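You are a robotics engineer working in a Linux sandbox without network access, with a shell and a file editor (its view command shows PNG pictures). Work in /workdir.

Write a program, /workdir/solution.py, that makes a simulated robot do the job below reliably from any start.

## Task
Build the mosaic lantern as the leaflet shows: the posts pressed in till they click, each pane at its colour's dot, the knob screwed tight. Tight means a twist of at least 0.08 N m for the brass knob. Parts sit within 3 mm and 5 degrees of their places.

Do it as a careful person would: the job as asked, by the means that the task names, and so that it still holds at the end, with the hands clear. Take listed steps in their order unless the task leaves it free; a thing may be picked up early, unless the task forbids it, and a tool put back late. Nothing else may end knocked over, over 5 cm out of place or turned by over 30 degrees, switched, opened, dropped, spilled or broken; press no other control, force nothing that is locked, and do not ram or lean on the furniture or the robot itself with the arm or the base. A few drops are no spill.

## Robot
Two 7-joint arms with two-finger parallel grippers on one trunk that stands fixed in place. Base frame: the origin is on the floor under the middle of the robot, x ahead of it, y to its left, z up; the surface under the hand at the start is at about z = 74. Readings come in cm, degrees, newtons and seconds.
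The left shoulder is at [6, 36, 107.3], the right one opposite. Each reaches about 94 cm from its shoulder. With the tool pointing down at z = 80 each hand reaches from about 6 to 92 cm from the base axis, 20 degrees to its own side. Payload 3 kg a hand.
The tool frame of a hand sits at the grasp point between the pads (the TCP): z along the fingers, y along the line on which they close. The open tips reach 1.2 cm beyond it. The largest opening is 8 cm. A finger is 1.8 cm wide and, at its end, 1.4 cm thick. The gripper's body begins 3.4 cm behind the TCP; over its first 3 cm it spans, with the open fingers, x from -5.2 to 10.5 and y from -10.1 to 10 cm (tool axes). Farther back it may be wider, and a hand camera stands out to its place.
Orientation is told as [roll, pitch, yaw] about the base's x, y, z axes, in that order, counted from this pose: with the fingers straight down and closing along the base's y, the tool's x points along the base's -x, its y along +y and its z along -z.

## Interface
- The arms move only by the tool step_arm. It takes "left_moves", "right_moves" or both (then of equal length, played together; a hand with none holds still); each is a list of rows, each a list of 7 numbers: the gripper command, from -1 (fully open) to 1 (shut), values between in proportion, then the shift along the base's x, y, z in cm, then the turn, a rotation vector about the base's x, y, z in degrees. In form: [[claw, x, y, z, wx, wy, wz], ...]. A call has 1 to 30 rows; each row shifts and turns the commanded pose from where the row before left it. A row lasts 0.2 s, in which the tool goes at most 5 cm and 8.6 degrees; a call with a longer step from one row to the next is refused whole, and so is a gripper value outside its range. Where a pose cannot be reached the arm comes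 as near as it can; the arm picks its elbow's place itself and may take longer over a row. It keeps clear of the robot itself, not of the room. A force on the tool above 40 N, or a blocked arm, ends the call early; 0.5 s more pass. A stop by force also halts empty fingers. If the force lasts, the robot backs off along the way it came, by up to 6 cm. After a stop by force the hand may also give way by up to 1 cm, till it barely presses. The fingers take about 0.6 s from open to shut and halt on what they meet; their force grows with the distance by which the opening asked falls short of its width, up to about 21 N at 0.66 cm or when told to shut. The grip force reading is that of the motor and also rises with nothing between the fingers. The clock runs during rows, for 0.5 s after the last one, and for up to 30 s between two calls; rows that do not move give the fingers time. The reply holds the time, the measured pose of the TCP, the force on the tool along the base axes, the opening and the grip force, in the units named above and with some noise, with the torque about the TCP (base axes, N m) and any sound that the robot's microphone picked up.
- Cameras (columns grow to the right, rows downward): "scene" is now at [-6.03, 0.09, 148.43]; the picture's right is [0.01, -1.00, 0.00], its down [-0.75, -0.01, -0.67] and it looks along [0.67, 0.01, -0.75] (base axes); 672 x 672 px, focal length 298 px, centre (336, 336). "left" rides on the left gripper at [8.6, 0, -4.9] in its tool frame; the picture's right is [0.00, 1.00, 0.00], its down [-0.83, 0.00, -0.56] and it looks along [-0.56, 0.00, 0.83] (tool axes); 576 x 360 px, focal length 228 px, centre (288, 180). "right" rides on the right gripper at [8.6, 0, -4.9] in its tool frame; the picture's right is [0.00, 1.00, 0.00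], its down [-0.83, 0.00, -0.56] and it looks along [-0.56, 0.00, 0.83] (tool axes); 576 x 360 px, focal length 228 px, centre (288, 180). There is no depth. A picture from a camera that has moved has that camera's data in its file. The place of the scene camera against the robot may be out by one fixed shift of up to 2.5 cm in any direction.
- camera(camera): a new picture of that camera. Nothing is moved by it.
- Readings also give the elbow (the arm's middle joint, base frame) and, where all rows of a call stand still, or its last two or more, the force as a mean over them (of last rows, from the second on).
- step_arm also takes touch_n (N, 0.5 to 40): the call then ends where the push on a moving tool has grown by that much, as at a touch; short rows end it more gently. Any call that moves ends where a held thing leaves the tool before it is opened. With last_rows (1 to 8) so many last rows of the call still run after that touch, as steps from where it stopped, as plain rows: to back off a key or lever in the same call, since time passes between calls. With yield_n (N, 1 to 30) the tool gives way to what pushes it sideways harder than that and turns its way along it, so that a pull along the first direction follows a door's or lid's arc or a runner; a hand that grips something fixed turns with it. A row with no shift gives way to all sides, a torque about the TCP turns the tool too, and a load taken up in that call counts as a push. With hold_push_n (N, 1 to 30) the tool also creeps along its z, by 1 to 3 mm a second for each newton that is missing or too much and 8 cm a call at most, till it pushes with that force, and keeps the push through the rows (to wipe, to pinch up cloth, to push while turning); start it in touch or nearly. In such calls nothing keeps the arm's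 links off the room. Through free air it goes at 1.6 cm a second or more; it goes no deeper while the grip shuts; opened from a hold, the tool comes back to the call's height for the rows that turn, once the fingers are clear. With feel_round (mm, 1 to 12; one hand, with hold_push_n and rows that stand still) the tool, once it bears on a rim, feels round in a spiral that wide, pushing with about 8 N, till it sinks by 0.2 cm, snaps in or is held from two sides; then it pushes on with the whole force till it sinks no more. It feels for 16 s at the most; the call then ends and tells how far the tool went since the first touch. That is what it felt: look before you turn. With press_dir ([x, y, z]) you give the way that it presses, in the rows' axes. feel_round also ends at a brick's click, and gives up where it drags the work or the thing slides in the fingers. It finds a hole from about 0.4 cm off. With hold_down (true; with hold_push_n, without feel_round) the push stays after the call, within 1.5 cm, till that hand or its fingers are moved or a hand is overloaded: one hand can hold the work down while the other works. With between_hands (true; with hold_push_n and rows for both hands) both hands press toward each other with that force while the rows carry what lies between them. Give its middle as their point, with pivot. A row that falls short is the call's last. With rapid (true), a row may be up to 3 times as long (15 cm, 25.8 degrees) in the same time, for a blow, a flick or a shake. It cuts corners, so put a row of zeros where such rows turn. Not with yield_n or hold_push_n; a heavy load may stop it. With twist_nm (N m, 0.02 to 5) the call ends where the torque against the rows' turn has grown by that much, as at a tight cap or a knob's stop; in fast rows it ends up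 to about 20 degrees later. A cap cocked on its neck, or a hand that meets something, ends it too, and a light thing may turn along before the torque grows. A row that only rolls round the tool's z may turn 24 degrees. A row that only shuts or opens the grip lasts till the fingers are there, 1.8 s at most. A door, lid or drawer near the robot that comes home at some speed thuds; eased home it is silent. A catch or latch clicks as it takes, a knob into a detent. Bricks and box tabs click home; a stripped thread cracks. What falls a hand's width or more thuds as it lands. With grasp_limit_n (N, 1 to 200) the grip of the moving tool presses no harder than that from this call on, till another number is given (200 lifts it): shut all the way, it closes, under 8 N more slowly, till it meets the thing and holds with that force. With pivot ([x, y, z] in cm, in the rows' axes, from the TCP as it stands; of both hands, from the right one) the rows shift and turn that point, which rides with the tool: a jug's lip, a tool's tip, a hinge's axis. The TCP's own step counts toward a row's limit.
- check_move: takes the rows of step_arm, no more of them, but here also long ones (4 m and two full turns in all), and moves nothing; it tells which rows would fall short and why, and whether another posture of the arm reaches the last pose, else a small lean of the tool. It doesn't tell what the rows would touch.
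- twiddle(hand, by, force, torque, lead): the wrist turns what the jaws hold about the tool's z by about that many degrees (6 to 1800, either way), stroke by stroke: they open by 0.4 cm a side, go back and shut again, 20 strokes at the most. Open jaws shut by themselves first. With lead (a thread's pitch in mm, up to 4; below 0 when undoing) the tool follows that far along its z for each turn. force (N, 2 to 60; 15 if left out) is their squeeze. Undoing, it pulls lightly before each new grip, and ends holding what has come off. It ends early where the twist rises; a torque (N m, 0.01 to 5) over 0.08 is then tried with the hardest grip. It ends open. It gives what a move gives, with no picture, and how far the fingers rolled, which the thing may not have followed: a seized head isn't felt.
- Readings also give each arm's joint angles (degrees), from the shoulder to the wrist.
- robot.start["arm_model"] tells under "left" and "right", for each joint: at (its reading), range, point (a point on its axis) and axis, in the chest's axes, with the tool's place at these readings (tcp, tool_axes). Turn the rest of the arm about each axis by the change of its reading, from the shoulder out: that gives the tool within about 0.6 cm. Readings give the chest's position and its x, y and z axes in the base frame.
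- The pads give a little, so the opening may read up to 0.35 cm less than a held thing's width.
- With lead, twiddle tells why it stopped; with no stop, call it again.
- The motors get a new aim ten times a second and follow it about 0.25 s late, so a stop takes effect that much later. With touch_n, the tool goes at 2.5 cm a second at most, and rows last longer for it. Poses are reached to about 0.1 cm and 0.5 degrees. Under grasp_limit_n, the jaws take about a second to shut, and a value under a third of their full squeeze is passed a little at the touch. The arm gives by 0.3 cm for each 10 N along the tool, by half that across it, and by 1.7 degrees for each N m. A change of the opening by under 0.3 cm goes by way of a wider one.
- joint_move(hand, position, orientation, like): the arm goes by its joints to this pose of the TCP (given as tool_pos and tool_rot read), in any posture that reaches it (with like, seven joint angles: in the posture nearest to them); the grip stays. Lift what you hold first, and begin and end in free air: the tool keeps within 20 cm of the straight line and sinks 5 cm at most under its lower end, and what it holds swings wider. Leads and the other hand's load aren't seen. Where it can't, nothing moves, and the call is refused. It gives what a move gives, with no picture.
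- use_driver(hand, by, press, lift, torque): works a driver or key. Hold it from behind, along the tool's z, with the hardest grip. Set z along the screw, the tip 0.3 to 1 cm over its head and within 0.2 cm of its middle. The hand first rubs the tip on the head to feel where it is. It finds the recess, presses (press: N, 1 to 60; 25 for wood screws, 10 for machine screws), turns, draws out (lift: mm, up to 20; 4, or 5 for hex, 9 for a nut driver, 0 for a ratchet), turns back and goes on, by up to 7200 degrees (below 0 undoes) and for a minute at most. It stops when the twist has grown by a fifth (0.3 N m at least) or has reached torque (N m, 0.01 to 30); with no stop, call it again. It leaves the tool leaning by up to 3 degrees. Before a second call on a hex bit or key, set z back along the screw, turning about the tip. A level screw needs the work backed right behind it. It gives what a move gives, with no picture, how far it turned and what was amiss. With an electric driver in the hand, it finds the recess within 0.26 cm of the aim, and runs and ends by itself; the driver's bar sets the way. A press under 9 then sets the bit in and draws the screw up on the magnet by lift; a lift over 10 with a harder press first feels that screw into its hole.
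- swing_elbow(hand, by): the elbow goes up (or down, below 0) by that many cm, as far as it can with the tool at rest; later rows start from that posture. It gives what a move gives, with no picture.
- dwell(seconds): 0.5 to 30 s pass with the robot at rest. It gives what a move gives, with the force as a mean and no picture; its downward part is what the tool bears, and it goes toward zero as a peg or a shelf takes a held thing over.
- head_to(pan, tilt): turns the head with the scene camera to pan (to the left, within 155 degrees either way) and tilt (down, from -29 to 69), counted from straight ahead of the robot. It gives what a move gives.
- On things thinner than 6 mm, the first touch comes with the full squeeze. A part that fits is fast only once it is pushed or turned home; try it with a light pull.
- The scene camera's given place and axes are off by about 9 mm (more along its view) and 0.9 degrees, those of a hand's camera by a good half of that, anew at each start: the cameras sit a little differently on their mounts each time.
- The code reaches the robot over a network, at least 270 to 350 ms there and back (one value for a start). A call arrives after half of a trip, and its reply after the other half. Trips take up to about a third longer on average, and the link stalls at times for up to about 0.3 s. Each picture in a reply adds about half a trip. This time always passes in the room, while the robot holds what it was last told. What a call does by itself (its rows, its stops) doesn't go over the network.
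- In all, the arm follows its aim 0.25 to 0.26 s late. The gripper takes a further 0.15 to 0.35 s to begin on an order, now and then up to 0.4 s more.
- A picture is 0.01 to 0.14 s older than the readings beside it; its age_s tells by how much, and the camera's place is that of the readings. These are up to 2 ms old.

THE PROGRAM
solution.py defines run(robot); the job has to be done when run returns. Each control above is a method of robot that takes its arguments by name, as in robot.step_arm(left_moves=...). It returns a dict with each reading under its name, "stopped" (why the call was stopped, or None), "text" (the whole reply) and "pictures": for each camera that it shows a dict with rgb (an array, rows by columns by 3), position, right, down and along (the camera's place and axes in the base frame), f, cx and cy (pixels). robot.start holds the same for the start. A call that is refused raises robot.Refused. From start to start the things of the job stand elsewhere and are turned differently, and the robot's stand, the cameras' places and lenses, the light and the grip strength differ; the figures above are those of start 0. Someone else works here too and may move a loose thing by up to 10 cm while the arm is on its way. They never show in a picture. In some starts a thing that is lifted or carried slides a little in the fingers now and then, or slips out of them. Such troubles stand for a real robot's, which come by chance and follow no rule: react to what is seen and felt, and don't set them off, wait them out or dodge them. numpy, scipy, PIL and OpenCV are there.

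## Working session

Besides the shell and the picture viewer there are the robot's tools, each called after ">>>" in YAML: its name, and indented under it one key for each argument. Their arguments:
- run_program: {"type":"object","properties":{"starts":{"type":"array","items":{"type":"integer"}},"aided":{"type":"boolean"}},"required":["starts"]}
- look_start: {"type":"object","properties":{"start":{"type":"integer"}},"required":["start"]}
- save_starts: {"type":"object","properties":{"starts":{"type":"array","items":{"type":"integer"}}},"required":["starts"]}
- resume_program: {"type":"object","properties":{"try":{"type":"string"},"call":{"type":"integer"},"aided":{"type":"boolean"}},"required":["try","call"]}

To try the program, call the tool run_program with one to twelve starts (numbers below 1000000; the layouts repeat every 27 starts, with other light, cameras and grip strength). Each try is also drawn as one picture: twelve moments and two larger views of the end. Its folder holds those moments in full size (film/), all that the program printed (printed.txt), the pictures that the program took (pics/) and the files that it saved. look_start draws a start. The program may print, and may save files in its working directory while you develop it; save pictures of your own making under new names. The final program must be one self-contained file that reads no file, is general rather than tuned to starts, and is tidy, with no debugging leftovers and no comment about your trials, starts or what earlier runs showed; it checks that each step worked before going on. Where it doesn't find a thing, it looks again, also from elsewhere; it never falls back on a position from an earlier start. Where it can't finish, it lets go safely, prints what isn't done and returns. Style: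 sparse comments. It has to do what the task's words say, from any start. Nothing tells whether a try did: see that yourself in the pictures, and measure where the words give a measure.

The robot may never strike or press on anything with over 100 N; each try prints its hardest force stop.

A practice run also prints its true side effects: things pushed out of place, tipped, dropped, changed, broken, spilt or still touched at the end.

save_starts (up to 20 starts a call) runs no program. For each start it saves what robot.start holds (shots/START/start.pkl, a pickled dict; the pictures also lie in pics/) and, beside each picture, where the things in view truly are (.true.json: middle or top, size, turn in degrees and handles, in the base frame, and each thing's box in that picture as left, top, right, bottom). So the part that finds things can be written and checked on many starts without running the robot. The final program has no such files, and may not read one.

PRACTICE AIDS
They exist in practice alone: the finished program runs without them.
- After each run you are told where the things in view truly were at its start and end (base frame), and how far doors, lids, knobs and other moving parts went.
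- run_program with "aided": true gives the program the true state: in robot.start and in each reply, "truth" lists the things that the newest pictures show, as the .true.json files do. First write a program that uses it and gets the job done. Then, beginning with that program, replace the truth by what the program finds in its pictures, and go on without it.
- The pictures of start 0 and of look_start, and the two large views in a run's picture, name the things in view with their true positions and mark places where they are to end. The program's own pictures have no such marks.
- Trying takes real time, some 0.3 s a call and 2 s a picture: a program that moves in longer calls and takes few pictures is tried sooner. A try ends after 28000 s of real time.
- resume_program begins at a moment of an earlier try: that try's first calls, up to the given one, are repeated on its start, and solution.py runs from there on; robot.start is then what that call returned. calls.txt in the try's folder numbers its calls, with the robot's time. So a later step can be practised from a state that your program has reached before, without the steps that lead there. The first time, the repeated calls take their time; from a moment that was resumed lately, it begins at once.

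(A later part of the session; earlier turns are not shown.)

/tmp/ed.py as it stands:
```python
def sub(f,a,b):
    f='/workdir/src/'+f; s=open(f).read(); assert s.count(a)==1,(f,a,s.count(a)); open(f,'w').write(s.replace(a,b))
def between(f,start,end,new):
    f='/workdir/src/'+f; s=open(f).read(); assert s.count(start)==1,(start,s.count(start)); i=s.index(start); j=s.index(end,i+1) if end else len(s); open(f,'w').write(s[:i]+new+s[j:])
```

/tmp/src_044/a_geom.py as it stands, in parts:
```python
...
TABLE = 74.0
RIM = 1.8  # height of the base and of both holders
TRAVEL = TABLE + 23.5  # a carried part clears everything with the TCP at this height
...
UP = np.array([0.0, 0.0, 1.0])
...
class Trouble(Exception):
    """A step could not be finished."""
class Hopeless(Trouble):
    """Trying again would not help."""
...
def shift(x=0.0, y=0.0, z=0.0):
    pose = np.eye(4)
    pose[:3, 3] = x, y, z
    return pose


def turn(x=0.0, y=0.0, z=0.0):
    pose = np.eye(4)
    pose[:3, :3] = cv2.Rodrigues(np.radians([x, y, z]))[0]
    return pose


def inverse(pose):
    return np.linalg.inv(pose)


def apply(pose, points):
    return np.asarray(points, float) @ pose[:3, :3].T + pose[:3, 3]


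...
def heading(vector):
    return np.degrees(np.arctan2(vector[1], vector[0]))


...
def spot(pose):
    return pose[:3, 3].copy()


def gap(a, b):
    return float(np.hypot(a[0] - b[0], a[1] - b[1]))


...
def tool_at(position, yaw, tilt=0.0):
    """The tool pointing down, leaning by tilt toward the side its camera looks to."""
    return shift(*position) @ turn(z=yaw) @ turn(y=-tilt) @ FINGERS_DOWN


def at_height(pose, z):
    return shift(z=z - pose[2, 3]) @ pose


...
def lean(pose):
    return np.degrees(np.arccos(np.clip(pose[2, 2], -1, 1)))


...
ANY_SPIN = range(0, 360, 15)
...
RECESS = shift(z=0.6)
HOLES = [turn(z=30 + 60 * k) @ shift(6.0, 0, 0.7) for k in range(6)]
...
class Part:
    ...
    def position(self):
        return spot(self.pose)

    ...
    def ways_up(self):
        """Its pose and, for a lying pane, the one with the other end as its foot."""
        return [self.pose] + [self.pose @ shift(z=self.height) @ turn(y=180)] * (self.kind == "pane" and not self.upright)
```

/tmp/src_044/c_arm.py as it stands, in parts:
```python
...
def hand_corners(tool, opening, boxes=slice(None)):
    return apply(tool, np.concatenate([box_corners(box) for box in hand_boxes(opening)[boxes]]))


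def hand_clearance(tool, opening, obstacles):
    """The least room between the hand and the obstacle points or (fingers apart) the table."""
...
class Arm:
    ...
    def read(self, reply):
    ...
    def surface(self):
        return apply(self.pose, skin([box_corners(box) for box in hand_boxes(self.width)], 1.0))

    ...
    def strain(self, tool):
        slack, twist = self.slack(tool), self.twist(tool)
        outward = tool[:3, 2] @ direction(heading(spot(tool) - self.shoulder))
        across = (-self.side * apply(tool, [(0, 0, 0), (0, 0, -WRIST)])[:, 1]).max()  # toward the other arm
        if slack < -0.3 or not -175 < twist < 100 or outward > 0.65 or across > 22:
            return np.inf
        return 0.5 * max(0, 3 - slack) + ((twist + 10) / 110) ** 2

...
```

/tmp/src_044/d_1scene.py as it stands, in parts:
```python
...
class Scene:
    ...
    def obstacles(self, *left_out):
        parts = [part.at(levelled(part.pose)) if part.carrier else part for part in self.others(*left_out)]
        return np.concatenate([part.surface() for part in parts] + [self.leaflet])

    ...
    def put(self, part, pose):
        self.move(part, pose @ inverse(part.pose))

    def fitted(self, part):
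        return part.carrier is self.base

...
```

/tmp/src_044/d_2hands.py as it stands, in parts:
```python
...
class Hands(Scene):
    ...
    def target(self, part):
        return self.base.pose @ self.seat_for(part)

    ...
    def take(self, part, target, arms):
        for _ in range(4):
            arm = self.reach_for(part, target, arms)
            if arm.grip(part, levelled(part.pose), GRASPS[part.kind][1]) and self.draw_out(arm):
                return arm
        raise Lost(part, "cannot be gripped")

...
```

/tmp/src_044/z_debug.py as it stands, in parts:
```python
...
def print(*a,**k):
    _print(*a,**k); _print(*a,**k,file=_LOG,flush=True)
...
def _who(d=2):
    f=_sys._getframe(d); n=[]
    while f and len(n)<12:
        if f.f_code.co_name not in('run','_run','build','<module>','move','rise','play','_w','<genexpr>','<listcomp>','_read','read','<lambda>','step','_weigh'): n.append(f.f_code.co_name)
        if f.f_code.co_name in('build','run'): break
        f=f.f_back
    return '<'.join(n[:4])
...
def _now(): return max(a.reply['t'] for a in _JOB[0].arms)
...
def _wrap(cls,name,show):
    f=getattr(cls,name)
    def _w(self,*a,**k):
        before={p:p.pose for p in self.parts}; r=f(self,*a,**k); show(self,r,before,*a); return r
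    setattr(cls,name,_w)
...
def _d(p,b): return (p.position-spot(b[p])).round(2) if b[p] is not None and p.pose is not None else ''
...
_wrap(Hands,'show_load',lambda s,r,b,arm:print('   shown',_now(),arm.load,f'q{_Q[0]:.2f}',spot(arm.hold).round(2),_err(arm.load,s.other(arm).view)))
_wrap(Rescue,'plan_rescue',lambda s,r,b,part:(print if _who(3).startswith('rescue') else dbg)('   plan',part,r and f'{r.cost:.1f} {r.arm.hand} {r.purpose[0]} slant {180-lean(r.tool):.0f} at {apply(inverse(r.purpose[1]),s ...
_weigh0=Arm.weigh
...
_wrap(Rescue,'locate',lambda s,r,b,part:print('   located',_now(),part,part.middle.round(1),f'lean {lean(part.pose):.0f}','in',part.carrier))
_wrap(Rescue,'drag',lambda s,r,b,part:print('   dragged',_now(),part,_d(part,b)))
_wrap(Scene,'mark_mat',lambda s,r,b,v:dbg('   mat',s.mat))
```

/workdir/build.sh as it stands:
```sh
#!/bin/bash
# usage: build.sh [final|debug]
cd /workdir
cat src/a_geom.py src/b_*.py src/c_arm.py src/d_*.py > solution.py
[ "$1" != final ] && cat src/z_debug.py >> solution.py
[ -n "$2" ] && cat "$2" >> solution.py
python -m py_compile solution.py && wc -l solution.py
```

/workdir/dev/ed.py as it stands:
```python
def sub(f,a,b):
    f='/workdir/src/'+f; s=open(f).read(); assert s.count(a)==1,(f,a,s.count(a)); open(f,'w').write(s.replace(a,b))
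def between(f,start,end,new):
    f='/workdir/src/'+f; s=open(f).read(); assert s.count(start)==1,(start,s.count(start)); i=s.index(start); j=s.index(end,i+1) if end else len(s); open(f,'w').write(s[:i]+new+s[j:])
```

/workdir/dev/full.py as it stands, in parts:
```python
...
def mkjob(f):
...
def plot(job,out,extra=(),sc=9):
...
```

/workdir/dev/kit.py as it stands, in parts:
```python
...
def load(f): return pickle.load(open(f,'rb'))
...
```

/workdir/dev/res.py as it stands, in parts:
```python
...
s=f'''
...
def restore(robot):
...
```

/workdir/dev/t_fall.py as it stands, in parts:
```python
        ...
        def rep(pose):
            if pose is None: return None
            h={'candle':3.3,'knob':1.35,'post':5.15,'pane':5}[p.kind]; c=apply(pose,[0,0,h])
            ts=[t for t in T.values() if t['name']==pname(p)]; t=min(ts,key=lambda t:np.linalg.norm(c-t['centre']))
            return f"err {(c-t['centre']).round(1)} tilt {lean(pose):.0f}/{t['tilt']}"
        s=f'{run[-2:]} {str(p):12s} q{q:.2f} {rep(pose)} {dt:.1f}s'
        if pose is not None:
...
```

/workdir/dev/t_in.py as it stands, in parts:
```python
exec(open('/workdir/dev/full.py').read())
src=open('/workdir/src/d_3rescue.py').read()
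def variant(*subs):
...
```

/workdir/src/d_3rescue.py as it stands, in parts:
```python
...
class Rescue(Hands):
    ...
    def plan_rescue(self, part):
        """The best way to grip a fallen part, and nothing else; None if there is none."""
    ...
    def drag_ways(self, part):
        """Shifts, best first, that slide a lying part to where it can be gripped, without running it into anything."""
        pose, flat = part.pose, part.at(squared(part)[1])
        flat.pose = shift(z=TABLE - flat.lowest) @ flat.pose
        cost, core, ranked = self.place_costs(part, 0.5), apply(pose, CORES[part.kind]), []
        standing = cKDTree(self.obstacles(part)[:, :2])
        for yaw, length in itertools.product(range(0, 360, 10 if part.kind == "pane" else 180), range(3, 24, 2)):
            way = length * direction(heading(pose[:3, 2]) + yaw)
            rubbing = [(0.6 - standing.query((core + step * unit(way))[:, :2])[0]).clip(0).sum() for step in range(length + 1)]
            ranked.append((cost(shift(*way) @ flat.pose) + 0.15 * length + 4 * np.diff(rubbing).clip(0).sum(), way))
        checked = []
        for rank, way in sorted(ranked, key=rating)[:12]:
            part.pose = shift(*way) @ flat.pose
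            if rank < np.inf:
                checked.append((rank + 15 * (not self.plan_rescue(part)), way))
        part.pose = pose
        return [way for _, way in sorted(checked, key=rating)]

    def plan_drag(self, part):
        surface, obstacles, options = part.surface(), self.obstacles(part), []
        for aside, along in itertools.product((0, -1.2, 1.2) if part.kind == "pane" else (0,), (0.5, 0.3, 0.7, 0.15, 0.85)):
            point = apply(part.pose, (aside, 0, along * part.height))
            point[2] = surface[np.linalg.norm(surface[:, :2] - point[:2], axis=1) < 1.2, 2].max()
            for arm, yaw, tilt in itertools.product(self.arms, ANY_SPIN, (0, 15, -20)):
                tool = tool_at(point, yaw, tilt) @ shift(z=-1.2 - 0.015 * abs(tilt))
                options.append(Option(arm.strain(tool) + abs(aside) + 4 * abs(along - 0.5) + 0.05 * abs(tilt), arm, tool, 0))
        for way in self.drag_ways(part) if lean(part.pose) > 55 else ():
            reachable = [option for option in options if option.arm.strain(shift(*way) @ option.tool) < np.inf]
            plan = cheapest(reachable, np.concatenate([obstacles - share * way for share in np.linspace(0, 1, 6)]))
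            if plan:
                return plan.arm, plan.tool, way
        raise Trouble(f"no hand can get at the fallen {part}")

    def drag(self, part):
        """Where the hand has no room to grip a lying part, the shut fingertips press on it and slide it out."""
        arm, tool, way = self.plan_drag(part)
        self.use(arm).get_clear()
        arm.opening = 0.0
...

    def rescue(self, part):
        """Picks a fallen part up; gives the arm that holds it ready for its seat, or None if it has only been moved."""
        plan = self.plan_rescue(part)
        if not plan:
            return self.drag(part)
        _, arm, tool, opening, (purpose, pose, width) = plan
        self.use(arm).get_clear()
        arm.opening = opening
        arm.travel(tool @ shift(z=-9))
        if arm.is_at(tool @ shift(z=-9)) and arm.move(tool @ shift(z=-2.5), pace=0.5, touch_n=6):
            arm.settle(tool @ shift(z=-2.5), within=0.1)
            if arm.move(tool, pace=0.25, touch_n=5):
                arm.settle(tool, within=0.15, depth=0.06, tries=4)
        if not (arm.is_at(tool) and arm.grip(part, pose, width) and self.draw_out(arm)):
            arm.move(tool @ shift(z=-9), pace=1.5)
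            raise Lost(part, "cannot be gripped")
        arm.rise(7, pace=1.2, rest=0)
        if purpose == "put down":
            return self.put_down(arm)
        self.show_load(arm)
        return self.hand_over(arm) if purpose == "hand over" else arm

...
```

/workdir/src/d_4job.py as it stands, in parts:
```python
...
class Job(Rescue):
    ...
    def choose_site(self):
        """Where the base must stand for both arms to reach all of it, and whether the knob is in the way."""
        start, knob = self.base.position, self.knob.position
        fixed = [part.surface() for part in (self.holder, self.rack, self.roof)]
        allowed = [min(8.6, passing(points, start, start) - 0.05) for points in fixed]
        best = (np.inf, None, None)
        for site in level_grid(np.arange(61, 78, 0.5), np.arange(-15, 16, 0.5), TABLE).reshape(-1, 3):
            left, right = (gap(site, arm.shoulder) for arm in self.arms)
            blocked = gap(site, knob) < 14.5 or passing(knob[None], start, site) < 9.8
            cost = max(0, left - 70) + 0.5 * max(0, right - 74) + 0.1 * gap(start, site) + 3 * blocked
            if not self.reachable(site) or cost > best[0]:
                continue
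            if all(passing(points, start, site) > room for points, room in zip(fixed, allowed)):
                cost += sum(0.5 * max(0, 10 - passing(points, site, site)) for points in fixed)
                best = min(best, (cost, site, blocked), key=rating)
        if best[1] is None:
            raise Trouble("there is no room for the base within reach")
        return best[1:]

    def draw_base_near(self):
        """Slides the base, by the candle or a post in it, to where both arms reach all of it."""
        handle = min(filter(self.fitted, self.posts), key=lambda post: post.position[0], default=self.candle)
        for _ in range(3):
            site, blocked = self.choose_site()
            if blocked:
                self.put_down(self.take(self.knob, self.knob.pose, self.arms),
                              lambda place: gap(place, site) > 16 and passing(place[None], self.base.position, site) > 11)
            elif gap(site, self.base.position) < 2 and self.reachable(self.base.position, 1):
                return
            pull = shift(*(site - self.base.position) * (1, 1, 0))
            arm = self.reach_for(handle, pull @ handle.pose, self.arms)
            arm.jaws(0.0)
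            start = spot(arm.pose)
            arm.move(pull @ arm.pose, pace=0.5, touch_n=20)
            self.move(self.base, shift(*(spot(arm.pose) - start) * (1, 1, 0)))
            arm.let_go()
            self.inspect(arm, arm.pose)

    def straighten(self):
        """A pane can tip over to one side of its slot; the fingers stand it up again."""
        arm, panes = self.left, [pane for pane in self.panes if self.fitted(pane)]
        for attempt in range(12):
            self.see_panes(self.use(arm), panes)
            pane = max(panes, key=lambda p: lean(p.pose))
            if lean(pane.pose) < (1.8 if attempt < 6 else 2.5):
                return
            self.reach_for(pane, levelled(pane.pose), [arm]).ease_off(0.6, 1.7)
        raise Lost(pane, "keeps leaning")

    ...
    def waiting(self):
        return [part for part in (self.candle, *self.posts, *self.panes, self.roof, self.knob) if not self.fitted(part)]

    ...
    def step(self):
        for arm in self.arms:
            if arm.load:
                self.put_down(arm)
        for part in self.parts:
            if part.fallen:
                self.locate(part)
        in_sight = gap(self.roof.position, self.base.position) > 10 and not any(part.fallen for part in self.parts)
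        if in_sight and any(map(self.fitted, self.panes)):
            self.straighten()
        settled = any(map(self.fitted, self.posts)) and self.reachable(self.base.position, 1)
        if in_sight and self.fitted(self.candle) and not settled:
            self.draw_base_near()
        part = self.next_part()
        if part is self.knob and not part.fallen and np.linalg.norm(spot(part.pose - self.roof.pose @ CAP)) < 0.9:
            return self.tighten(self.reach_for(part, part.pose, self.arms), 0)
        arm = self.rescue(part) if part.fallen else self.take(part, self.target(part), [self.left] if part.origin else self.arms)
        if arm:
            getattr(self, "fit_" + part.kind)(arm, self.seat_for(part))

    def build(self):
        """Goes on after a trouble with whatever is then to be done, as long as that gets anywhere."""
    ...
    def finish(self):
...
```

View /tmp/two.png

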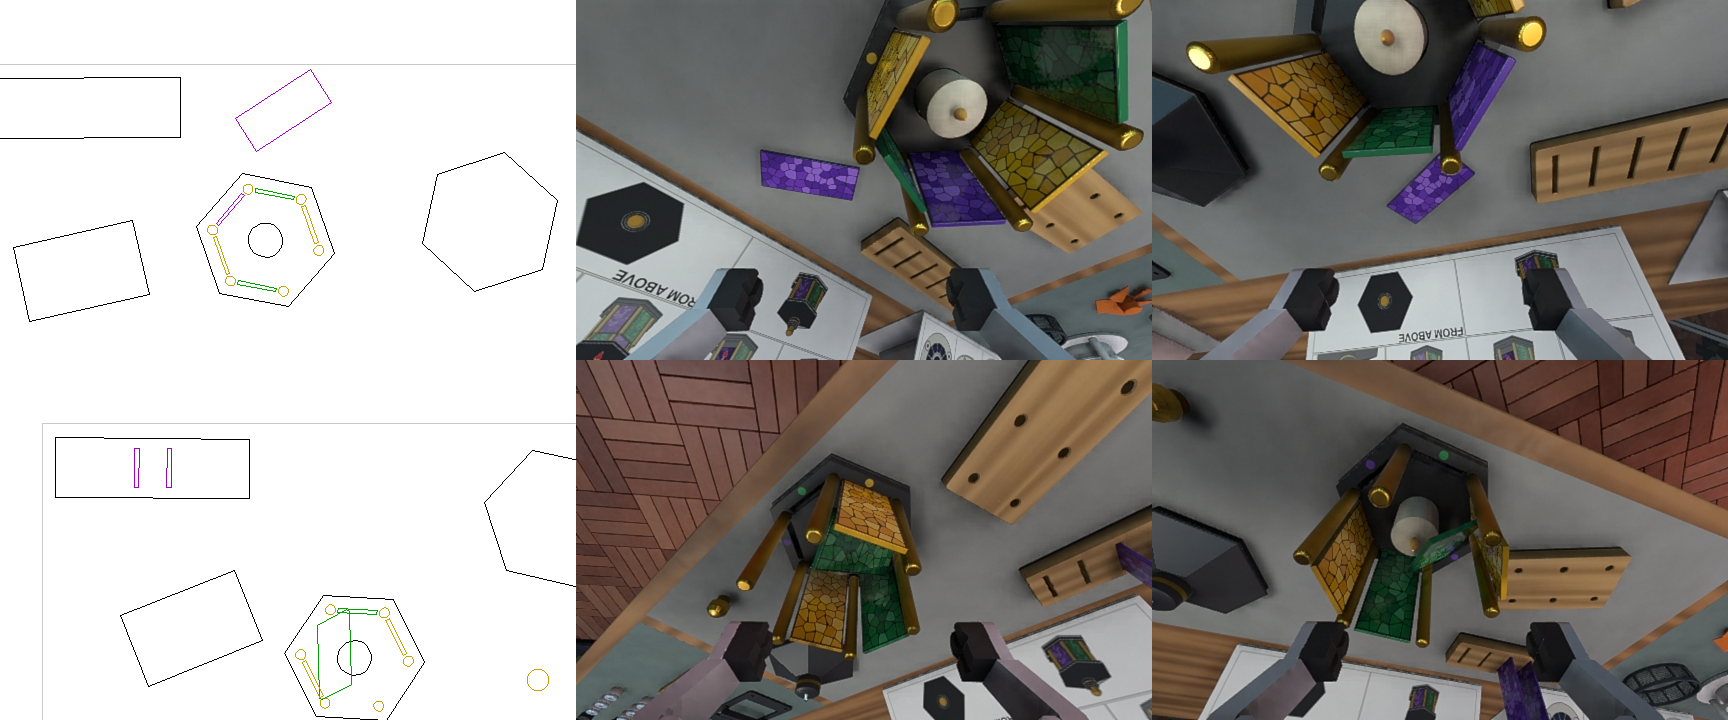

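```bash
cd /workdir; cat > dev/t_77.py <<'E'
exec(open('/workdir/dev/full.py').read())
job=mkjob('/workdir/runs/045_start77/v098_circle.pkl'); pane=[p for p in job.panes if not p.carrier][0]
obs=job.obstacles(pane)
print([w.round() for w in job.drag_ways(pane)])
for arm in job.arms:
  for tilt in (15,25,35,45,-20,-30,-40):
    row=[]
    for along in (.15,.5,.85):
        p=apply(pane.pose,(0,.2,10*along)); ok=[]
        for yaw in ANY_SPIN:
            tool=tool_at(p,yaw,tilt)@shift(z=-1.2-.015*abs(tilt))
            if arm.strain(tool)<np.inf: ok.append((yaw,round(float(hand_clearance(tool,0,obs)),1)))
        row.append([o for o in ok if o[1]>.1] or len(ok))
    print(arm.hand,tilt,row)
for pose in pane.ways_up():
 for arm in job.arms:
  for spin in (90,270):
    for angle in range(-180,180,10):
      for h in (2,5,8.4):
        t=pose@tool_at(h*UP,spin,angle)@shift(z=-1.13)
        if 180-lean(t)<60 and arm.strain(t)<np.inf: print(arm.hand,spin,angle,h,round(180-lean(t)),'room %.1f'%hand_clearance(t,5.7,obs),'tips %.2f'%(hand_corners(t,5.7,slice(2))[:,2].min()-TABLE),'%.1f'%arm.strain(at_height(t@shift(z=-9),TRAVEL)))
 break
E
python3 dev/t_77.py
```

```text
[array([ -5., -10.,   0.]), array([-7., -9.,  0.]), array([-5., -7.,  0.]), array([ -2., -19.,   0.]), array([-8., 13.,  0.]), array([ -8., -10.,   0.]), array([ -4., -12.,   0.]), array([ -2., -17.,   0.]), array([ -2., -15.,   0.]), array([ -6., -12.,   0.]), array([ 1., -3.,  0.]), array([ 0., -3.,  0.])]
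left 15 [0, 0, 8]
left 25 [0, 6, 9]
left 35 [4, 7, 10]
left 45 [2, 5, 7]
left -20 [0, 2, 4]
left -30 [0, 3, 5]
left -40 [2, 4, 5]
right 15 [0, 0, 0]
right 25 [2, 4, 5]
right 35 [6, 6, 7]
right 45 [3, 4, 4]
right -20 [0, 0, 0]
right -30 [2, 2, 3]
right -40 [3, 3, 3]
left 90 -80 8.4 10 room 0.0 tips -0.03 0.7
left 90 -70 8.4 20 room 0.0 tips -0.19 0.1
left 90 -60 5 30 room 0.0 tips -0.34 0.0
left 90 -60 8.4 30 room 0.0 tips -0.34 0.1
left 90 -50 2 40 room -2.1 tips -0.46 0.0
left 90 -50 5 40 room -2.1 tips -0.46 0.1
left 90 -50 8.4 40 room -2.1 tips -0.46 0.1
left 90 -40 5 50 room -4.4 tips -0.57 0.1
left 90 -40 8.4 50 room -4.4 tips -0.57 0.1
```

```bash
cd /workdir; python3 - <<'E'
exec(open('dev/ed.py').read())
sub('d_4job.py','''        """Where the base must stand for both arms to reach all of it, and whether the knob is in the way."""
        start, knob = self.base.position, self.knob.position
        fixed = [part.surface() for part in (self.holder, self.rack, self.roof)]
''','''        """Where both arms reach all of the base, well away from fallen parts, and whether the knob is in the way."""
        start, knob, fallen = self.base.position, self.knob.position, [part for part in self.parts if part.fallen]
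        fixed = [part.surface() for part in (self.holder, self.rack, self.roof, *fallen)]
''')
sub('d_4job.py','''+ 0.1 * gap(start, site) + 3 * blocked
''','''+ 0.1 * gap(start, site) + 3 * blocked
            cost += sum(0.7 * max(0, 25 - gap(site, part.middle)) for part in fallen)
''')
sub('d_4job.py','''    def draw_base_near(self):
        """Slides the base, by the candle or a post in it, to where both arms reach all of it."""
        handle = min(filter(self.fitted, self.posts), key=lambda post: post.position[0], default=self.candle)
''','''    def slide_base(self):
        """Slides the base to its site, by a pane, a post or the candle in it."""
        handles = [part for part in self.panes + self.posts if self.fitted(part)]
        handle = min(handles, key=lambda part: (part.kind != "pane", part.position[0]), default=self.candle)
''')
sub('d_4job.py','self.draw_base_near()','self.slide_base()')
sub('d_4job.py','''        arm = self.rescue(part) if part.fallen else self.take(part, self.target(part), [self.left] if part.origin else self.arms)
        if arm:
''','''        if not part.fallen:
            arm = self.take(part, self.target(part), [self.left] if part.origin else self.arms)
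        elif plan := self.plan_rescue(part):
            arm = self.rescue(part, plan)
        else:
            return self.make_room(part)
        if arm:
''')
sub('d_4job.py','''    def straighten(self):''','''    def make_room(self, part):
        """Slides a fallen part that cannot be gripped into the open, or else the lantern away from it."""
        if plan := self.plan_drag(part):
            self.drag(part, *plan)
        elif 8 < gap(part.middle, self.base.position) < 22 and part not in (self.candle, self.knob):
            self.slide_base()
        else:
            raise Trouble(f"no hand can get at the fallen {part}")

    def straighten(self):''')
sub('d_3rescue.py','''        raise Trouble(f"no hand can get at the fallen {part}")

    def drag(self, part):
        """Where the hand has no room to grip a lying part, the shut fingertips press on it and slide it out."""
        arm, tool, way = self.plan_drag(part)
''','''        return None

    def drag(self, part, arm, tool, way):
        """The shut fingertips press on a lying part and slide it along."""
''')
sub('d_3rescue.py','(0, 15, -20)','(0, 15, 30, -20)')
sub('d_3rescue.py','''    def rescue(self, part):''','''    def rescue(self, part, plan):''')
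sub('d_3rescue.py','''        plan = self.plan_rescue(part)
        if not plan:
            return self.drag(part)
''','')
sub('z_debug.py',"_who(3).startswith('rescue')","_who(3)==''")
sub('z_debug.py',"lambda s,r,b,part:print('   dragged'","lambda s,r,b,part,*a:print('   dragged'")
E
cat >> src/z_debug.py <<'E'
_wrap(Job,'slide_base',lambda s,r,b:(print if any(p.fallen for p in s.parts) else dbg)('   slid base',_now(),_d(s.base,b)))
E
python3 --version; ls runs/045_start77/v*circle* | head -12; python3 dev/res.py runs/045_start77/v063_circle.pkl
```

```text
Python 3.13.15
runs/045_start77/v052_circle.pkl
runs/045_start77/v053_circle.pkl
runs/045_start77/v054_circle.pkl
runs/045_start77/v055_circle.pkl
runs/045_start77/v056_circle.pkl
runs/045_start77/v057_circle.pkl
runs/045_start77/v058_circle.pkl
runs/045_start77/v059_circle.pkl
runs/045_start77/v063_circle.pkl
runs/045_start77/v064_circle.pkl
runs/045_start77/v065_circle.pkl
runs/045_start77/v066_circle.pkl
1921 solution.py
327 682.2 s camera
```

>>> resume_program:
  try: "045_start77"
  call: 327
  aided: true

```text
start 77: the program ran to its end; ended at 1221 s after 155 calls; force stops 0; side effects: none; picture: runs/046_start77/film.png
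truly, at the start (base frame, cm): lantern base middle [75.6, 1.6, 74.9], turned -99.0 degrees; pillar candle middle [57.8, 4.1, 77.3], turned -131.0 degrees; lantern roof middle [70.4, -21.6, 77.2], turned -72.0 degrees; yellow mosaic pane middle [82.9, 28.4, 79.4], turned 0.0 degrees; green mosaic pane middle [82.9, 32.0, 79.4], turned 0.0 degrees; purple mosaic pane middle [82.9, 24.8, 79.4], turned 0.0 degrees; yellow mosaic pane middle [82.9, 17.6, 79.4], turned 0.0 degrees; green mosaic pane middle [82.9, 14.0, 79.4], turned 0.0 degrees; purple mosaic pane middle [82.9, 21.2, 79.4], turned 0.0 degrees; brass knob middle [60.7, -34.7, 75.3], turned 47.0 degrees; brass post middle [61.3, 28.1, 79.8], turned -77.0 degrees; brass post middle [62.4, 23.2, 79.8], turned -77.0 degrees; brass post middle [63.6, 18.3, 79.8], turned -77.0 degrees; brass post middle [66.2, 29.2, 79.8], turned -77.0 degrees; brass post middle [67.3, 24.3, 79.8], turned -77.0 degrees; brass post middle [68.4, 19.4, 79.8], turned -77.0 degrees
truly, at the end (base frame, cm): lantern base middle [61.3, -6.4, 74.9], turned -99.0 degrees; pillar candle middle [61.2, -6.3, 77.9], turned -137.0 degrees; lantern roof middle [61.3, -6.4, 87.4], turned -37.0 degrees; yellow mosaic pane middle [63.2, -11.2, 79.6], turned 22.0 degrees; green mosaic pane middle [66.4, -7.1, 79.6], turned -99.0 degrees; purple mosaic pane middle [58.0, -10.5, 79.6], turned 141.0 degrees; yellow mosaic pane middle [59.4, -1.5, 79.6], turned 21.0 degrees; green mosaic pane middle [56.1, -5.6, 79.6], turned -99.0 degrees; purple mosaic pane middle [64.5, -2.3, 79.6], turned -39.0 degrees; brass knob middle [61.3, -6.4, 91.2], turned 55.0 degrees; brass post middle [66.0, -10.1, 79.9], turned -84.0 degrees; brass post middle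 [66.9, -4.2, 79.9], turned -98.0 degrees; brass post middle [60.4, -12.3, 79.9], turned -99.0 degrees; brass post middle [62.2, -0.4, 79.9], turned -69.0 degrees; brass post middle [55.7, -8.5, 79.9], turned -99.0 degrees; brass post middle [56.6, -2.6, 79.9], turned -84.0 degrees
   located 698.1 purple pane [82.7  1.3 74.2] lean 90 in None
   plan purple pane None
   slid base 758.0 [-7.01 -9.62  0.  ]
   located 778.6 purple pane [82.7  1.3 74.2] lean 90 in None
   plan purple pane None
   dragged 806.8 purple pane [-6.71  1.99  0.  ]
   located 825.3 purple pane [76.   3.2 74.2] lean 90 in None
   plan purple pane 5.2 left hand over slant 0 at [0.  1.1 2. ]
   shown 873.2 purple pane q0.85 [2.04 0.08 1.12] ERR [ 0.06  0.01 -0.  ] tilt 0.1/0
1221.1 []
```

```bash
cd /workdir; cat > /tmp/stop.py <<'E'

_fit0=Job.fit_candle
def _fit(self,*a): raise Hopeless('stop')
Job.fit_candle=_fit
E
./build.sh debug /tmp/stop.py; grep camera runs/044_start70/calls.txt | awk '$1>255 && $1<312' | tr '\n' ';'
```

```text
1911 solution.py
261 561.5 s camera;263 565.7 s camera;265 569.9 s camera;267 574.3 s camera;270 592.3 s camera;272 596.4 s camera;274 600.5 s camera;276 604.8 s camera;279 623.0 s camera;281 625.2 s camera;290 643.1 s camera;301 666.0 s camera;303 670.2 s camera;305 674.5 s camera;307 678.8 s camera;310 691.3 s camera;
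```

>>> run_program:
  starts: [70]
  aided: true

```text
start 70: the program ran to its end; ended at 115 s after 50 calls; force stops 0; side effects: none; picture: runs/047_start70/film.png
truly, at the start (base frame, cm): lantern base middle [76.4, 1.6, 74.9], turned -90.0 degrees; pillar candle middle [59.2, -6.1, 77.3], turned 86.0 degrees; lantern roof middle [79.9, -22.0, 77.2], turned -121.0 degrees; yellow mosaic pane middle [78.6, 29.7, 79.4], turned 20.0 degrees; green mosaic pane middle [77.3, 33.0, 79.4], turned 20.0 degrees; purple mosaic pane middle [79.8, 26.3, 79.4], turned 20.0 degrees; yellow mosaic pane middle [82.4, 19.5, 79.4], turned 20.0 degrees; green mosaic pane middle [83.6, 16.2, 79.4], turned 20.0 degrees; purple mosaic pane middle [81.1, 22.9, 79.4], turned 20.0 degrees; brass knob middle [66.8, -10.6, 75.3], turned 64.0 degrees; brass post middle [65.1, 22.3, 79.8], turned -125.0 degrees; brass post middle [62.2, 18.3, 79.8], turned -125.0 degrees; brass post middle [59.3, 14.2, 79.8], turned -125.0 degrees; brass post middle [69.2, 19.5, 79.8], turned -125.0 degrees; brass post middle [66.3, 15.4, 79.8], turned -125.0 degrees; brass post middle [63.4, 11.3, 79.8], turned -125.0 degrees
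truly, at the end (base frame, cm): lantern base middle [76.4, 1.6, 74.9], turned -90.0 degrees; pillar candle middle [63.8, -3.4, 77.3], turned 71.0 degrees; lantern roof middle [79.9, -22.0, 77.2], turned -121.0 degrees; yellow mosaic pane middle [78.6, 29.7, 79.4], turned 20.0 degrees; green mosaic pane middle [77.3, 33.0, 79.4], turned 20.0 degrees; purple mosaic pane middle [79.8, 26.3, 79.4], turned 20.0 degrees; yellow mosaic pane middle [82.4, 19.5, 79.4], turned 20.0 degrees; green mosaic pane middle [83.6, 16.2, 79.4], turned 20.0 degrees; purple mosaic pane middle [81.1, 22.9, 79.4], turned 20.0 degrees; brass knob middle [66.8, -10.6, 75.3], turned 64.0 degrees; brass post middle [65.1, 22.3, 79.8], turned -125.0 degrees; brass post middle [62.2, 18.3, 79.8], turned -125.0 degrees; brass post middle [59.3, 14.2, 79.8], turned -125.0 degrees; brass post middle [69.2, 19.5, 79.8], turned -125.0 degrees; brass post middle [66.3, 15.4, 79.8], turned -125.0 degrees; brass post middle [63.4, 11.3, 79.8], turned -125.0 degrees
Trouble: stop
Not fitted: candle, post, post, post, post, post, post, green pane, yellow pane, purple pane, purple pane, yellow pane, green pane, roof, knob
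```

```bash
cd /workdir; ls runs | tail -4; ls runs/047_start70 | tr '\n' ' '; tail -5 solution.py; diff -rq src /tmp/src_044
```

```text
045_start82
045_start83
046_start77
047_start70
calls.txt film film.png log.txt pics printed.txt solution.py v001_overview.pkl v002_overview.pkl v003_calibrate.pkl v004_calibrate.pkl v005_calibrate.pkl v006_calibrate.pkl v007_calibrate.pkl v008_calibrate.pkl v009_calibrate.pkl v010_calibrate.pkl v011_calibrate.pkl v012_calibrate.pkl v013_calibrate.pkl v014_calibrate.pkl v015_reach_for.pkl _wrap(Job,'slide_base',lambda s,r,b:(print if any(p.fallen for p in s.parts) else dbg)('   slid base',_now(),_d(s.base,b)))

_fit0=Job.fit_candle
def _fit(self,*a): raise Hopeless('stop')
Job.fit_candle=_fit
Files src/d_3rescue.py and /tmp/src_044/d_3rescue.py differ
Files src/d_4job.py and /tmp/src_044/d_4job.py differ
Files src/z_debug.py and /tmp/src_044/z_debug.py differ
```

```bash
cd /workdir; cat > /tmp/t70.py <<'E'

def run(robot):
    job=restore(robot)
    job.put(job.base,shift(65.2,-1.8,TABLE)@turn(z=heading(job.base.pose[:3,0])))
    job.candle.pose,job.candle.carrier=job.base.pose@RECESS,job.base
    for p,h in zip(job.posts,HOLES): p.pose,p.carrier=job.base.pose@h,job.base
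    job.knob.pose=shift(67.6,-17.6,TABLE)
    p=max((p for p in job.panes if p.colour=='yellow'),key=lambda p:p.position[1])
    p.carrier,p.fallen,p.pose=None,True,shift(64,0,TABLE+12)
    job.build(); job.finish(); print(_now(),[str(p) for p in job.waiting()])
E
python3 dev/res.py runs/047_start70/v015_reach_for.pkl /tmp/t70.py
```

```text
1931 solution.py
34 81.0 s camera
```

>>> resume_program:
  try: "044_start70"
  call: 301
  aided: true

```text
start 70: the program ran to its end; ended at 1392 s after 207 calls; force stops 0; side effects: none; picture: runs/048_start70/film.png
truly, at the start (base frame, cm): lantern base middle [76.4, 1.6, 74.9], turned -90.0 degrees; pillar candle middle [59.2, -6.1, 77.3], turned 86.0 degrees; lantern roof middle [79.9, -22.0, 77.2], turned -121.0 degrees; yellow mosaic pane middle [78.6, 29.7, 79.4], turned 20.0 degrees; green mosaic pane middle [77.3, 33.0, 79.4], turned 20.0 degrees; purple mosaic pane middle [79.8, 26.3, 79.4], turned 20.0 degrees; yellow mosaic pane middle [82.4, 19.5, 79.4], turned 20.0 degrees; green mosaic pane middle [83.6, 16.2, 79.4], turned 20.0 degrees; purple mosaic pane middle [81.1, 22.9, 79.4], turned 20.0 degrees; brass knob middle [66.8, -10.6, 75.3], turned 64.0 degrees; brass post middle [65.1, 22.3, 79.8], turned -125.0 degrees; brass post middle [62.2, 18.3, 79.8], turned -125.0 degrees; brass post middle [59.3, 14.2, 79.8], turned -125.0 degrees; brass post middle [69.2, 19.5, 79.8], turned -125.0 degrees; brass post middle [66.3, 15.4, 79.8], turned -125.0 degrees; brass post middle [63.4, 11.3, 79.8], turned -125.0 degrees
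truly, at the end (base frame, cm): lantern base middle [65.1, -1.8, 74.9], turned -90.0 degrees; pillar candle middle [65.1, -1.8, 77.9], turned 86.0 degrees; lantern roof middle [79.9, -22.0, 77.2], turned -121.0 degrees; yellow mosaic pane middle [63.7, 1.5, 78.0], turned -66.0 degrees; purple mosaic pane middle [79.8, 26.3, 79.4], turned 20.0 degrees; yellow mosaic pane middle [67.7, -6.3, 79.6], turned 30.0 degrees; green mosaic pane middle [83.6, 16.2, 79.4], turned 20.0 degrees; purple mosaic pane middle [81.0, 23.2, 79.4], turned 20.0 degrees; brass knob middle [67.6, -17.6, 75.3], turned 65.0 degrees; brass post middle [70.3, 1.2, 79.9], turned -135.0 degrees; brass post middle [65.1, -7.8, 79.9], turned -120.0 degrees; brass post middle [70.3, -4.8, 79.9], turned -153.0 degrees; brass post middle [59.9, 1.2, 79.9], turned -135.0 degrees; brass post middle [65.2, 4.2, 79.9], turned -177.0 degrees; brass post middle [59.9, -4.8, 79.9], turned -120.0 degrees; lithium cell middle [68.9, -43.2, 75.9], turned -90.0 degrees
   located 712.2 yellow pane [67.8 -6.4 79.5] lean 0 in None
   plan yellow pane 1.2 right keep slant 0 at [0.  0.  8.4]
   shown 756.5 yellow pane q0.64 [ 0.09 -0.04  8.36] ERR [-0.02  0.01 -0.11] tilt 0.2/0
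   search 868.4 rack True [80.5 24.6 74. ] 
   search 889.4 rack True [80.5 24.6 74. ] 
Trouble: the yellow pane is not where it was seen
   located 946.2 yellow pane [63.7  1.4 78. ] lean 90 in None
   plan yellow pane None
Trouble: no hand can get at the fallen yellow pane
   located 997.2 yellow pane [64.7  0.2 75.3] lean 90 in None
   plan yellow pane None
Trouble: no hand can get at the fallen yellow pane
   located 1048.1 yellow pane [63.7  1.4 78. ] lean 90 in None
   plan yellow pane None
Trouble: no hand can get at the fallen yellow pane
   located 1098.9 yellow pane [64.8  0.1 75.3] lean 89 in None
   plan yellow pane None
Trouble: no hand can get at the fallen yellow pane
   located 1149.9 yellow pane [63.7  1.4 78. ] lean 90 in None
   plan yellow pane None
Trouble: no hand can get at the fallen yellow pane
   located 1201.1 yellow pane [64.6  0.1 75.3] lean 90 in None
   plan yellow pane None
Trouble: no hand can get at the fallen yellow pane
   located 1251.9 yellow pane [63.6  1.4 78. ] lean 90 in None
   plan yellow pane None
Trouble: no hand can get at the fallen yellow pane
   located 1302.7 yellow pane [64.8  0.  75.3] lean 90 in None
   plan yellow pane None
Trouble: no hand can get at the fallen yellow pane
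   located 1353.7 yellow pane [63.7  1.4 78. ] lean 90 in None
   plan yellow pane None
Trouble: no hand can get at the fallen yellow pane
1391.8 ['green pane', 'yellow pane', 'purple pane', 'purple pane', 'green pane', 'roof', 'knob']
```

```bash
cd /workdir; ls runs/048_start70 | grep pkl | tr '\n' ' '; grep "fallen\|located" runs/048_start70/log.txt | grep -v "^Trouble" | cut -c1-170 | head -20
```

```text
v001_circle.pkl v002_circle.pkl v003_circle.pkl v004_circle.pkl v005_circle.pkl v006_circle.pkl v007_circle.pkl v008_circle.pkl v009_show_load.pkl v010_show_load.pkl v011_show_load.pkl v012_inspect.pkl v013_straighten.pkl v014_reach_for.pkl v015_straighten.pkl v016_reach_for.pkl v017_straighten.pkl v018_reach_for.pkl v019_straighten.pkl v020_reach_for.pkl v021_straighten.pkl v022_reach_for.pkl v023_reach_for.pkl v024_overview.pkl v025_overview.pkl v026_reach_for.pkl v027_reach_for.pkl v028_overview.pkl v029_overview.pkl v030_reach_for.pkl v031_reach_for.pkl v032_circle.pkl v033_circle.pkl v034_circle.pkl v035_circle.pkl v036_circle.pkl v037_circle.pkl v038_circle.pkl v039_circle.pkl v040_circle.pkl v041_circle.pkl v042_circle.pkl v043_circle.pkl v044_circle.pkl v045_circle.pkl v046_circle.pkl v047_circle.pkl v048_circle.pkl v049_circle.pkl v050_circle.pkl v051_circle.pkl v052_circle.pkl v053_circle.pkl v054_circle.pkl v055_circle.pkl v056_circle.pkl v057_circle.pkl v058_circle.pkl v059_circle.pkl v060_circle.pkl v061_circle.pkl v062_circle.pkl v063_circle.pkl v064_circle.pkl v065_circle.pkl v066_circle.pkl v067_circle.pkl v068_circle.pkl v069_circle.pkl v070_circle.pkl v071_circle.pkl    fallen 682.1 yellow pane q0.63 n4 [67.4 -6.3 79.6] in None ERR [ 0.3  -0.2   0.02] tilt 0.0/0
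   fallen 712.2 yellow pane q0.70 n4 [67.8 -6.4 79.5] in None ERR [-0.07  0.04 -0.06] tilt 0.0/0
   located 712.2 yellow pane [67.8 -6.4 79.5] lean 0 in None
   fallen 920.8 yellow pane q0.66 n4 [64.4  0.7 77. ] in None ERR [ 0.25  1.01 -0.99] tilt 78.9/90
   fallen 946.2 yellow pane q0.65 n4 [63.7  1.4 78. ] in None ERR [0.04 0.06 0.  ] tilt 89.7/90
   located 946.2 yellow pane [63.7  1.4 78. ] lean 90 in None
   fallen 997.2 yellow pane q0.56 n4 [64.7  0.2 75.3] in None ERR [ 0.06  1.61 -2.7 ] tilt 89.7/90
   located 997.2 yellow pane [64.7  0.2 75.3] lean 90 in None
   fallen 1048.1 yellow pane q0.67 n4 [63.7  1.4 78. ] in None ERR [0.07 0.05 0.01] tilt 90.3/90
   located 1048.1 yellow pane [63.7  1.4 78. ] lean 90 in None
   fallen 1098.9 yellow pane q0.55 n4 [64.8  0.1 75.3] in None ERR [ 0.03  1.76 -2.69] tilt 88.8/90
   located 1098.9 yellow pane [64.8  0.1 75.3] lean 89 in None
   fallen 1149.9 yellow pane q0.66 n4 [63.7  1.4 78. ] in None ERR [ 0.07  0.08 -0.  ] tilt 89.9/90
   located 1149.9 yellow pane [63.7  1.4 78. ] lean 90 in None
   fallen 1201.1 yellow pane q0.55 n4 [64.6  0.1 75.3] in None ERR [ 0.17  1.61 -2.7 ] tilt 90.2/90
   located 1201.1 yellow pane [64.6  0.1 75.3] lean 90 in None
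   fallen 1251.9 yellow pane q0.66 n4 [63.6  1.4 78. ] in None ERR [0.12 0.06 0.01] tilt 90.2/90
   located 1251.9 yellow pane [63.6  1.4 78. ] lean 90 in None
   fallen 1302.7 yellow pane q0.54 n4 [64.8  0.  75.3] in None ERR [ 0.1   1.81 -2.67] tilt 89.8/90
   located 1302.7 yellow pane [64.8  0.  75.3] lean 90 in None
```

```bash
cd /workdir; cat > dev/t_70.py <<'E'
exec(open('/workdir/dev/full.py').read())
def job70(f):
    job=mkjob('/workdir/runs/047_start70/v015_reach_for.pkl'); d=load(f)
    for p,(k,c,pose,car) in zip(job.parts,d['parts']): p.colour,p.pose,p.carrier=c,pose,job.parts[car] if car is not None else None
    return job
if __name__=='__main__':
    job=job70('/workdir/runs/048_start70/v041_circle.pkl'); pane=[p for p in job.panes if not p.carrier][0]; print(pane.pose,inverse(job.base.pose)@pane.pose)
    others={str(p)+str(i):p.surface() for i,p in enumerate(job.parts)}
    out=[]
    for pose in pane.ways_up():
      for arm in job.arms:
        for spin in (0,180):
          for angle in range(-180,180,10):
            for h in (1,9.3):
              c=pose@tool_at(h*UP,spin,angle); sl=180-lean(c)
              st=max(map(arm.strain,(c,at_height(c@shift(z=-9),TRAVEL))))
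              if sl>95 or st==np.inf or h==1: continue
              for aside in (0,-.55,.55,-1.1,1.1):
                for back in (.83,1.13,1.4):
                  t=c@shift(aside,0,-back); r={k:hand_clearance(t,1.17,v) for k,v in others.items() if not k.startswith('yellow')}; k=min(r,key=r.get)
                  out.append((round(float(r[k]),2),arm.hand,spin,angle,round(sl),round(heading(t[:3,2])),aside,back,k))
    for o in sorted(out,reverse=True)[:14]: print(o)
    print(sorted({(o[1],o[4],o[5]) for o in out}))
    im=plot(job,None,sc=14)[250:600,560:1000]; Image.fromarray(im).save('/tmp/p70.png')
E
python3 dev/t_70.py
```

```text
[[ 0.008 -0.606  0.795 59.733]
 [-0.002  0.795  0.607 -1.606]
 [-1.    -0.006  0.005 77.977]
 [ 0.     0.     0.     1.   ]] [[ 0.008 -0.608  0.794 -5.397]
 [-0.002  0.794  0.608  0.232]
 [-1.    -0.006  0.005  3.977]
 [ 0.     0.     0.     1.   ]]
(0.17, 'left', 180, -60, 30, -142, 1.1, 1.4, 'post6')
(0.17, 'left', 0, 60, 30, -142, -1.1, 1.4, 'post6')
(0.0, 'right', 0, 130, 40, 37, 1.1, 1.4, 'base0')
(0.0, 'right', 0, 130, 40, 37, 1.1, 1.13, 'base0')
(0.0, 'right', 0, 130, 40, 37, 1.1, 0.83, 'base0')
(0.0, 'right', 0, 130, 40, 37, 0.55, 1.4, 'base0')
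(0.0, 'right', 0, 130, 40, 37, 0.55, 1.13, 'base0')
(0.0, 'right', 0, 130, 40, 37, 0.55, 0.83, 'base0')
(0.0, 'right', 0, 130, 40, 37, 0, 1.4, 'candle4')
(0.0, 'right', 0, 130, 40, 37, 0, 1.13, 'candle4')
(0.0, 'right', 0, 130, 40, 37, 0, 0.83, 'base0')
(0.0, 'right', 0, 130, 40, 37, -0.55, 1.4, 'post7')
(0.0, 'right', 0, 130, 40, 37, -0.55, 1.13, 'post7')
(0.0, 'right', 0, 130, 40, 37, -0.55, 0.83, 'post7')
[('left', 0, -16), ('left', 10, -141), ('left', 10, 35), ('left', 20, -142), ('left', 20, 36), ('left', 30, -142), ('left', 30, 37), ('left', 40, -142), ('left', 40, 37), ('left', 50, -142), ('left', 50, 37), ('left', 60, -142), ('left', 60, 37), ('left', 70, 37), ('left', 80, 37), ('left', 90, 37), ('right', 0, -16), ('right', 10, -141), ('right', 10, 35), ('right', 20, -142), ('right', 20, 36), ('right', 30, 37), ('right', 40, 37)]
```

```bash
cd /workdir; python3 - <<'E'
exec(open('dev/ed.py').read())
sub('d_3rescue.py','''        standing = cKDTree(self.obstacles(part)[:, :2])
''','''        obstacles = self.obstacles(part)
        standing = cKDTree(obstacles[obstacles[:, 2] > part.lowest + 0.4, :2])
''')
sub('d_3rescue.py','''        for aside, along in itertools.product((0, -1.2, 1.2) if part.kind == "pane" else (0,), (0.5, 0.3, 0.7, 0.15, 0.85)):
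''','''        asides = (0, -1.2, 1.2) if part.kind == "pane" and abs(part.pose[2, 1]) > 0.5 else (0,)
        for aside, along in itertools.product(asides, (0.5, 0.3, 0.7, 0.15, 0.85, 0.05, 0.95)):
''')
E
cat > dev/t_in.py <<'E'
__name__='x'; exec(open('/workdir/dev/t_70.py').read())
def drag(job,part):
    t=time.time(); r=job.plan_drag(part); ax=heading(part.pose[:3,2])
    if not r: return f'None ax {ax:.0f} {[round(heading(w)) for w in job.drag_ways(part)]} {time.time()-t:.0f}s'
    arm,tool,way=r
    return f'{arm.hand} slant {180-lean(tool):.0f} yaw {heading(tool[:3,2]):.0f} at {apply(inverse(part.pose),spot(tool@shift(z=1.2))).round(1)} ax {ax:.0f} way {heading(way):.0f} {np.linalg.norm(way):.0f} {time.time()-t:.0f}s'
job=job70('/workdir/runs/048_start70/v041_circle.pkl'); pane=[p for p in job.panes if not p.carrier][0]; print(70,drag(job,pane),flush=True)
job=mkjob('/workdir/runs/041_start57/v060_circle.pkl')
post=[p for p in job.posts if not p.carrier][0]
print(57,drag(job,post),flush=True); plot(job,'/tmp/p57.png')
free=job.target(post); post.pose,post.carrier=free,job.base
job.put(job.base,shift(65.2,-1.8,TABLE))
job.knob.pose=shift(67.6,-17.6,TABLE); job.roof.pose=shift(79.9,-22,TABLE)
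pane=job.panes[0]; pane.carrier=None
for k in range(6):
  for r in (2.4,3.5):
    pane.pose=job.base.pose@turn(z=60*k+60)@shift(r,0,RIM+2.17)@turn(z=90)@turn(y=90)@shift(z=-5)
    print(k,r,drag(job,pane),flush=True)
E
python3 dev/t_in.py
```

```text
70 left slant 20 yaw -135 at [-2.5 -0.   9.6] ax 37 way 57 11 12s
57 None ax -77 [-77, -77] 14s
0 2.4 left slant 30 yaw -60 at [-2.6 -0.1  9.7] ax 150 way 110 13 9s
0 3.5 left slant 30 yaw -45 at [-2.6 -0.1  9.7] ax 150 way 100 11 13s
1 2.4 left slant 20 yaw -120 at [-2.5 -0.1  0.4] ax -150 way 70 15 15s
1 3.5 left slant 30 yaw -120 at [-2.6 -0.1  0.3] ax -150 way 80 11 21s
2 2.4 left slant 30 yaw -60 at [-2.6 -0.1  0.3] ax -90 way 100 15 11s
2 3.5 left slant 30 yaw -60 at [-2.6 -0.1  0.3] ax -90 way 90 15 11s
3 2.4 right slant 20 yaw 120 at [-2.5 -0.1  9.6] ax -30 way -30 13 11s
3 3.5 right slant 30 yaw 135 at [-2.6 -0.1  9.7] ax -30 way -100 17 23s
4 2.4 right slant 30 yaw 60 at [-2.6 -0.1  0.3] ax 30 way -110 11 10s
4 3.5 right slant 30 yaw 60 at [-2.6 -0.1  0.3] ax 30 way -100 11 11s
5 2.4 left slant 20 yaw -120 at [-2.5 -0.1  9.6] ax 90 way 80 13 9s
5 3.5 left slant 30 yaw -105 at [-2.6 -0.1  9.7] ax 90 way 90 13 10s
```

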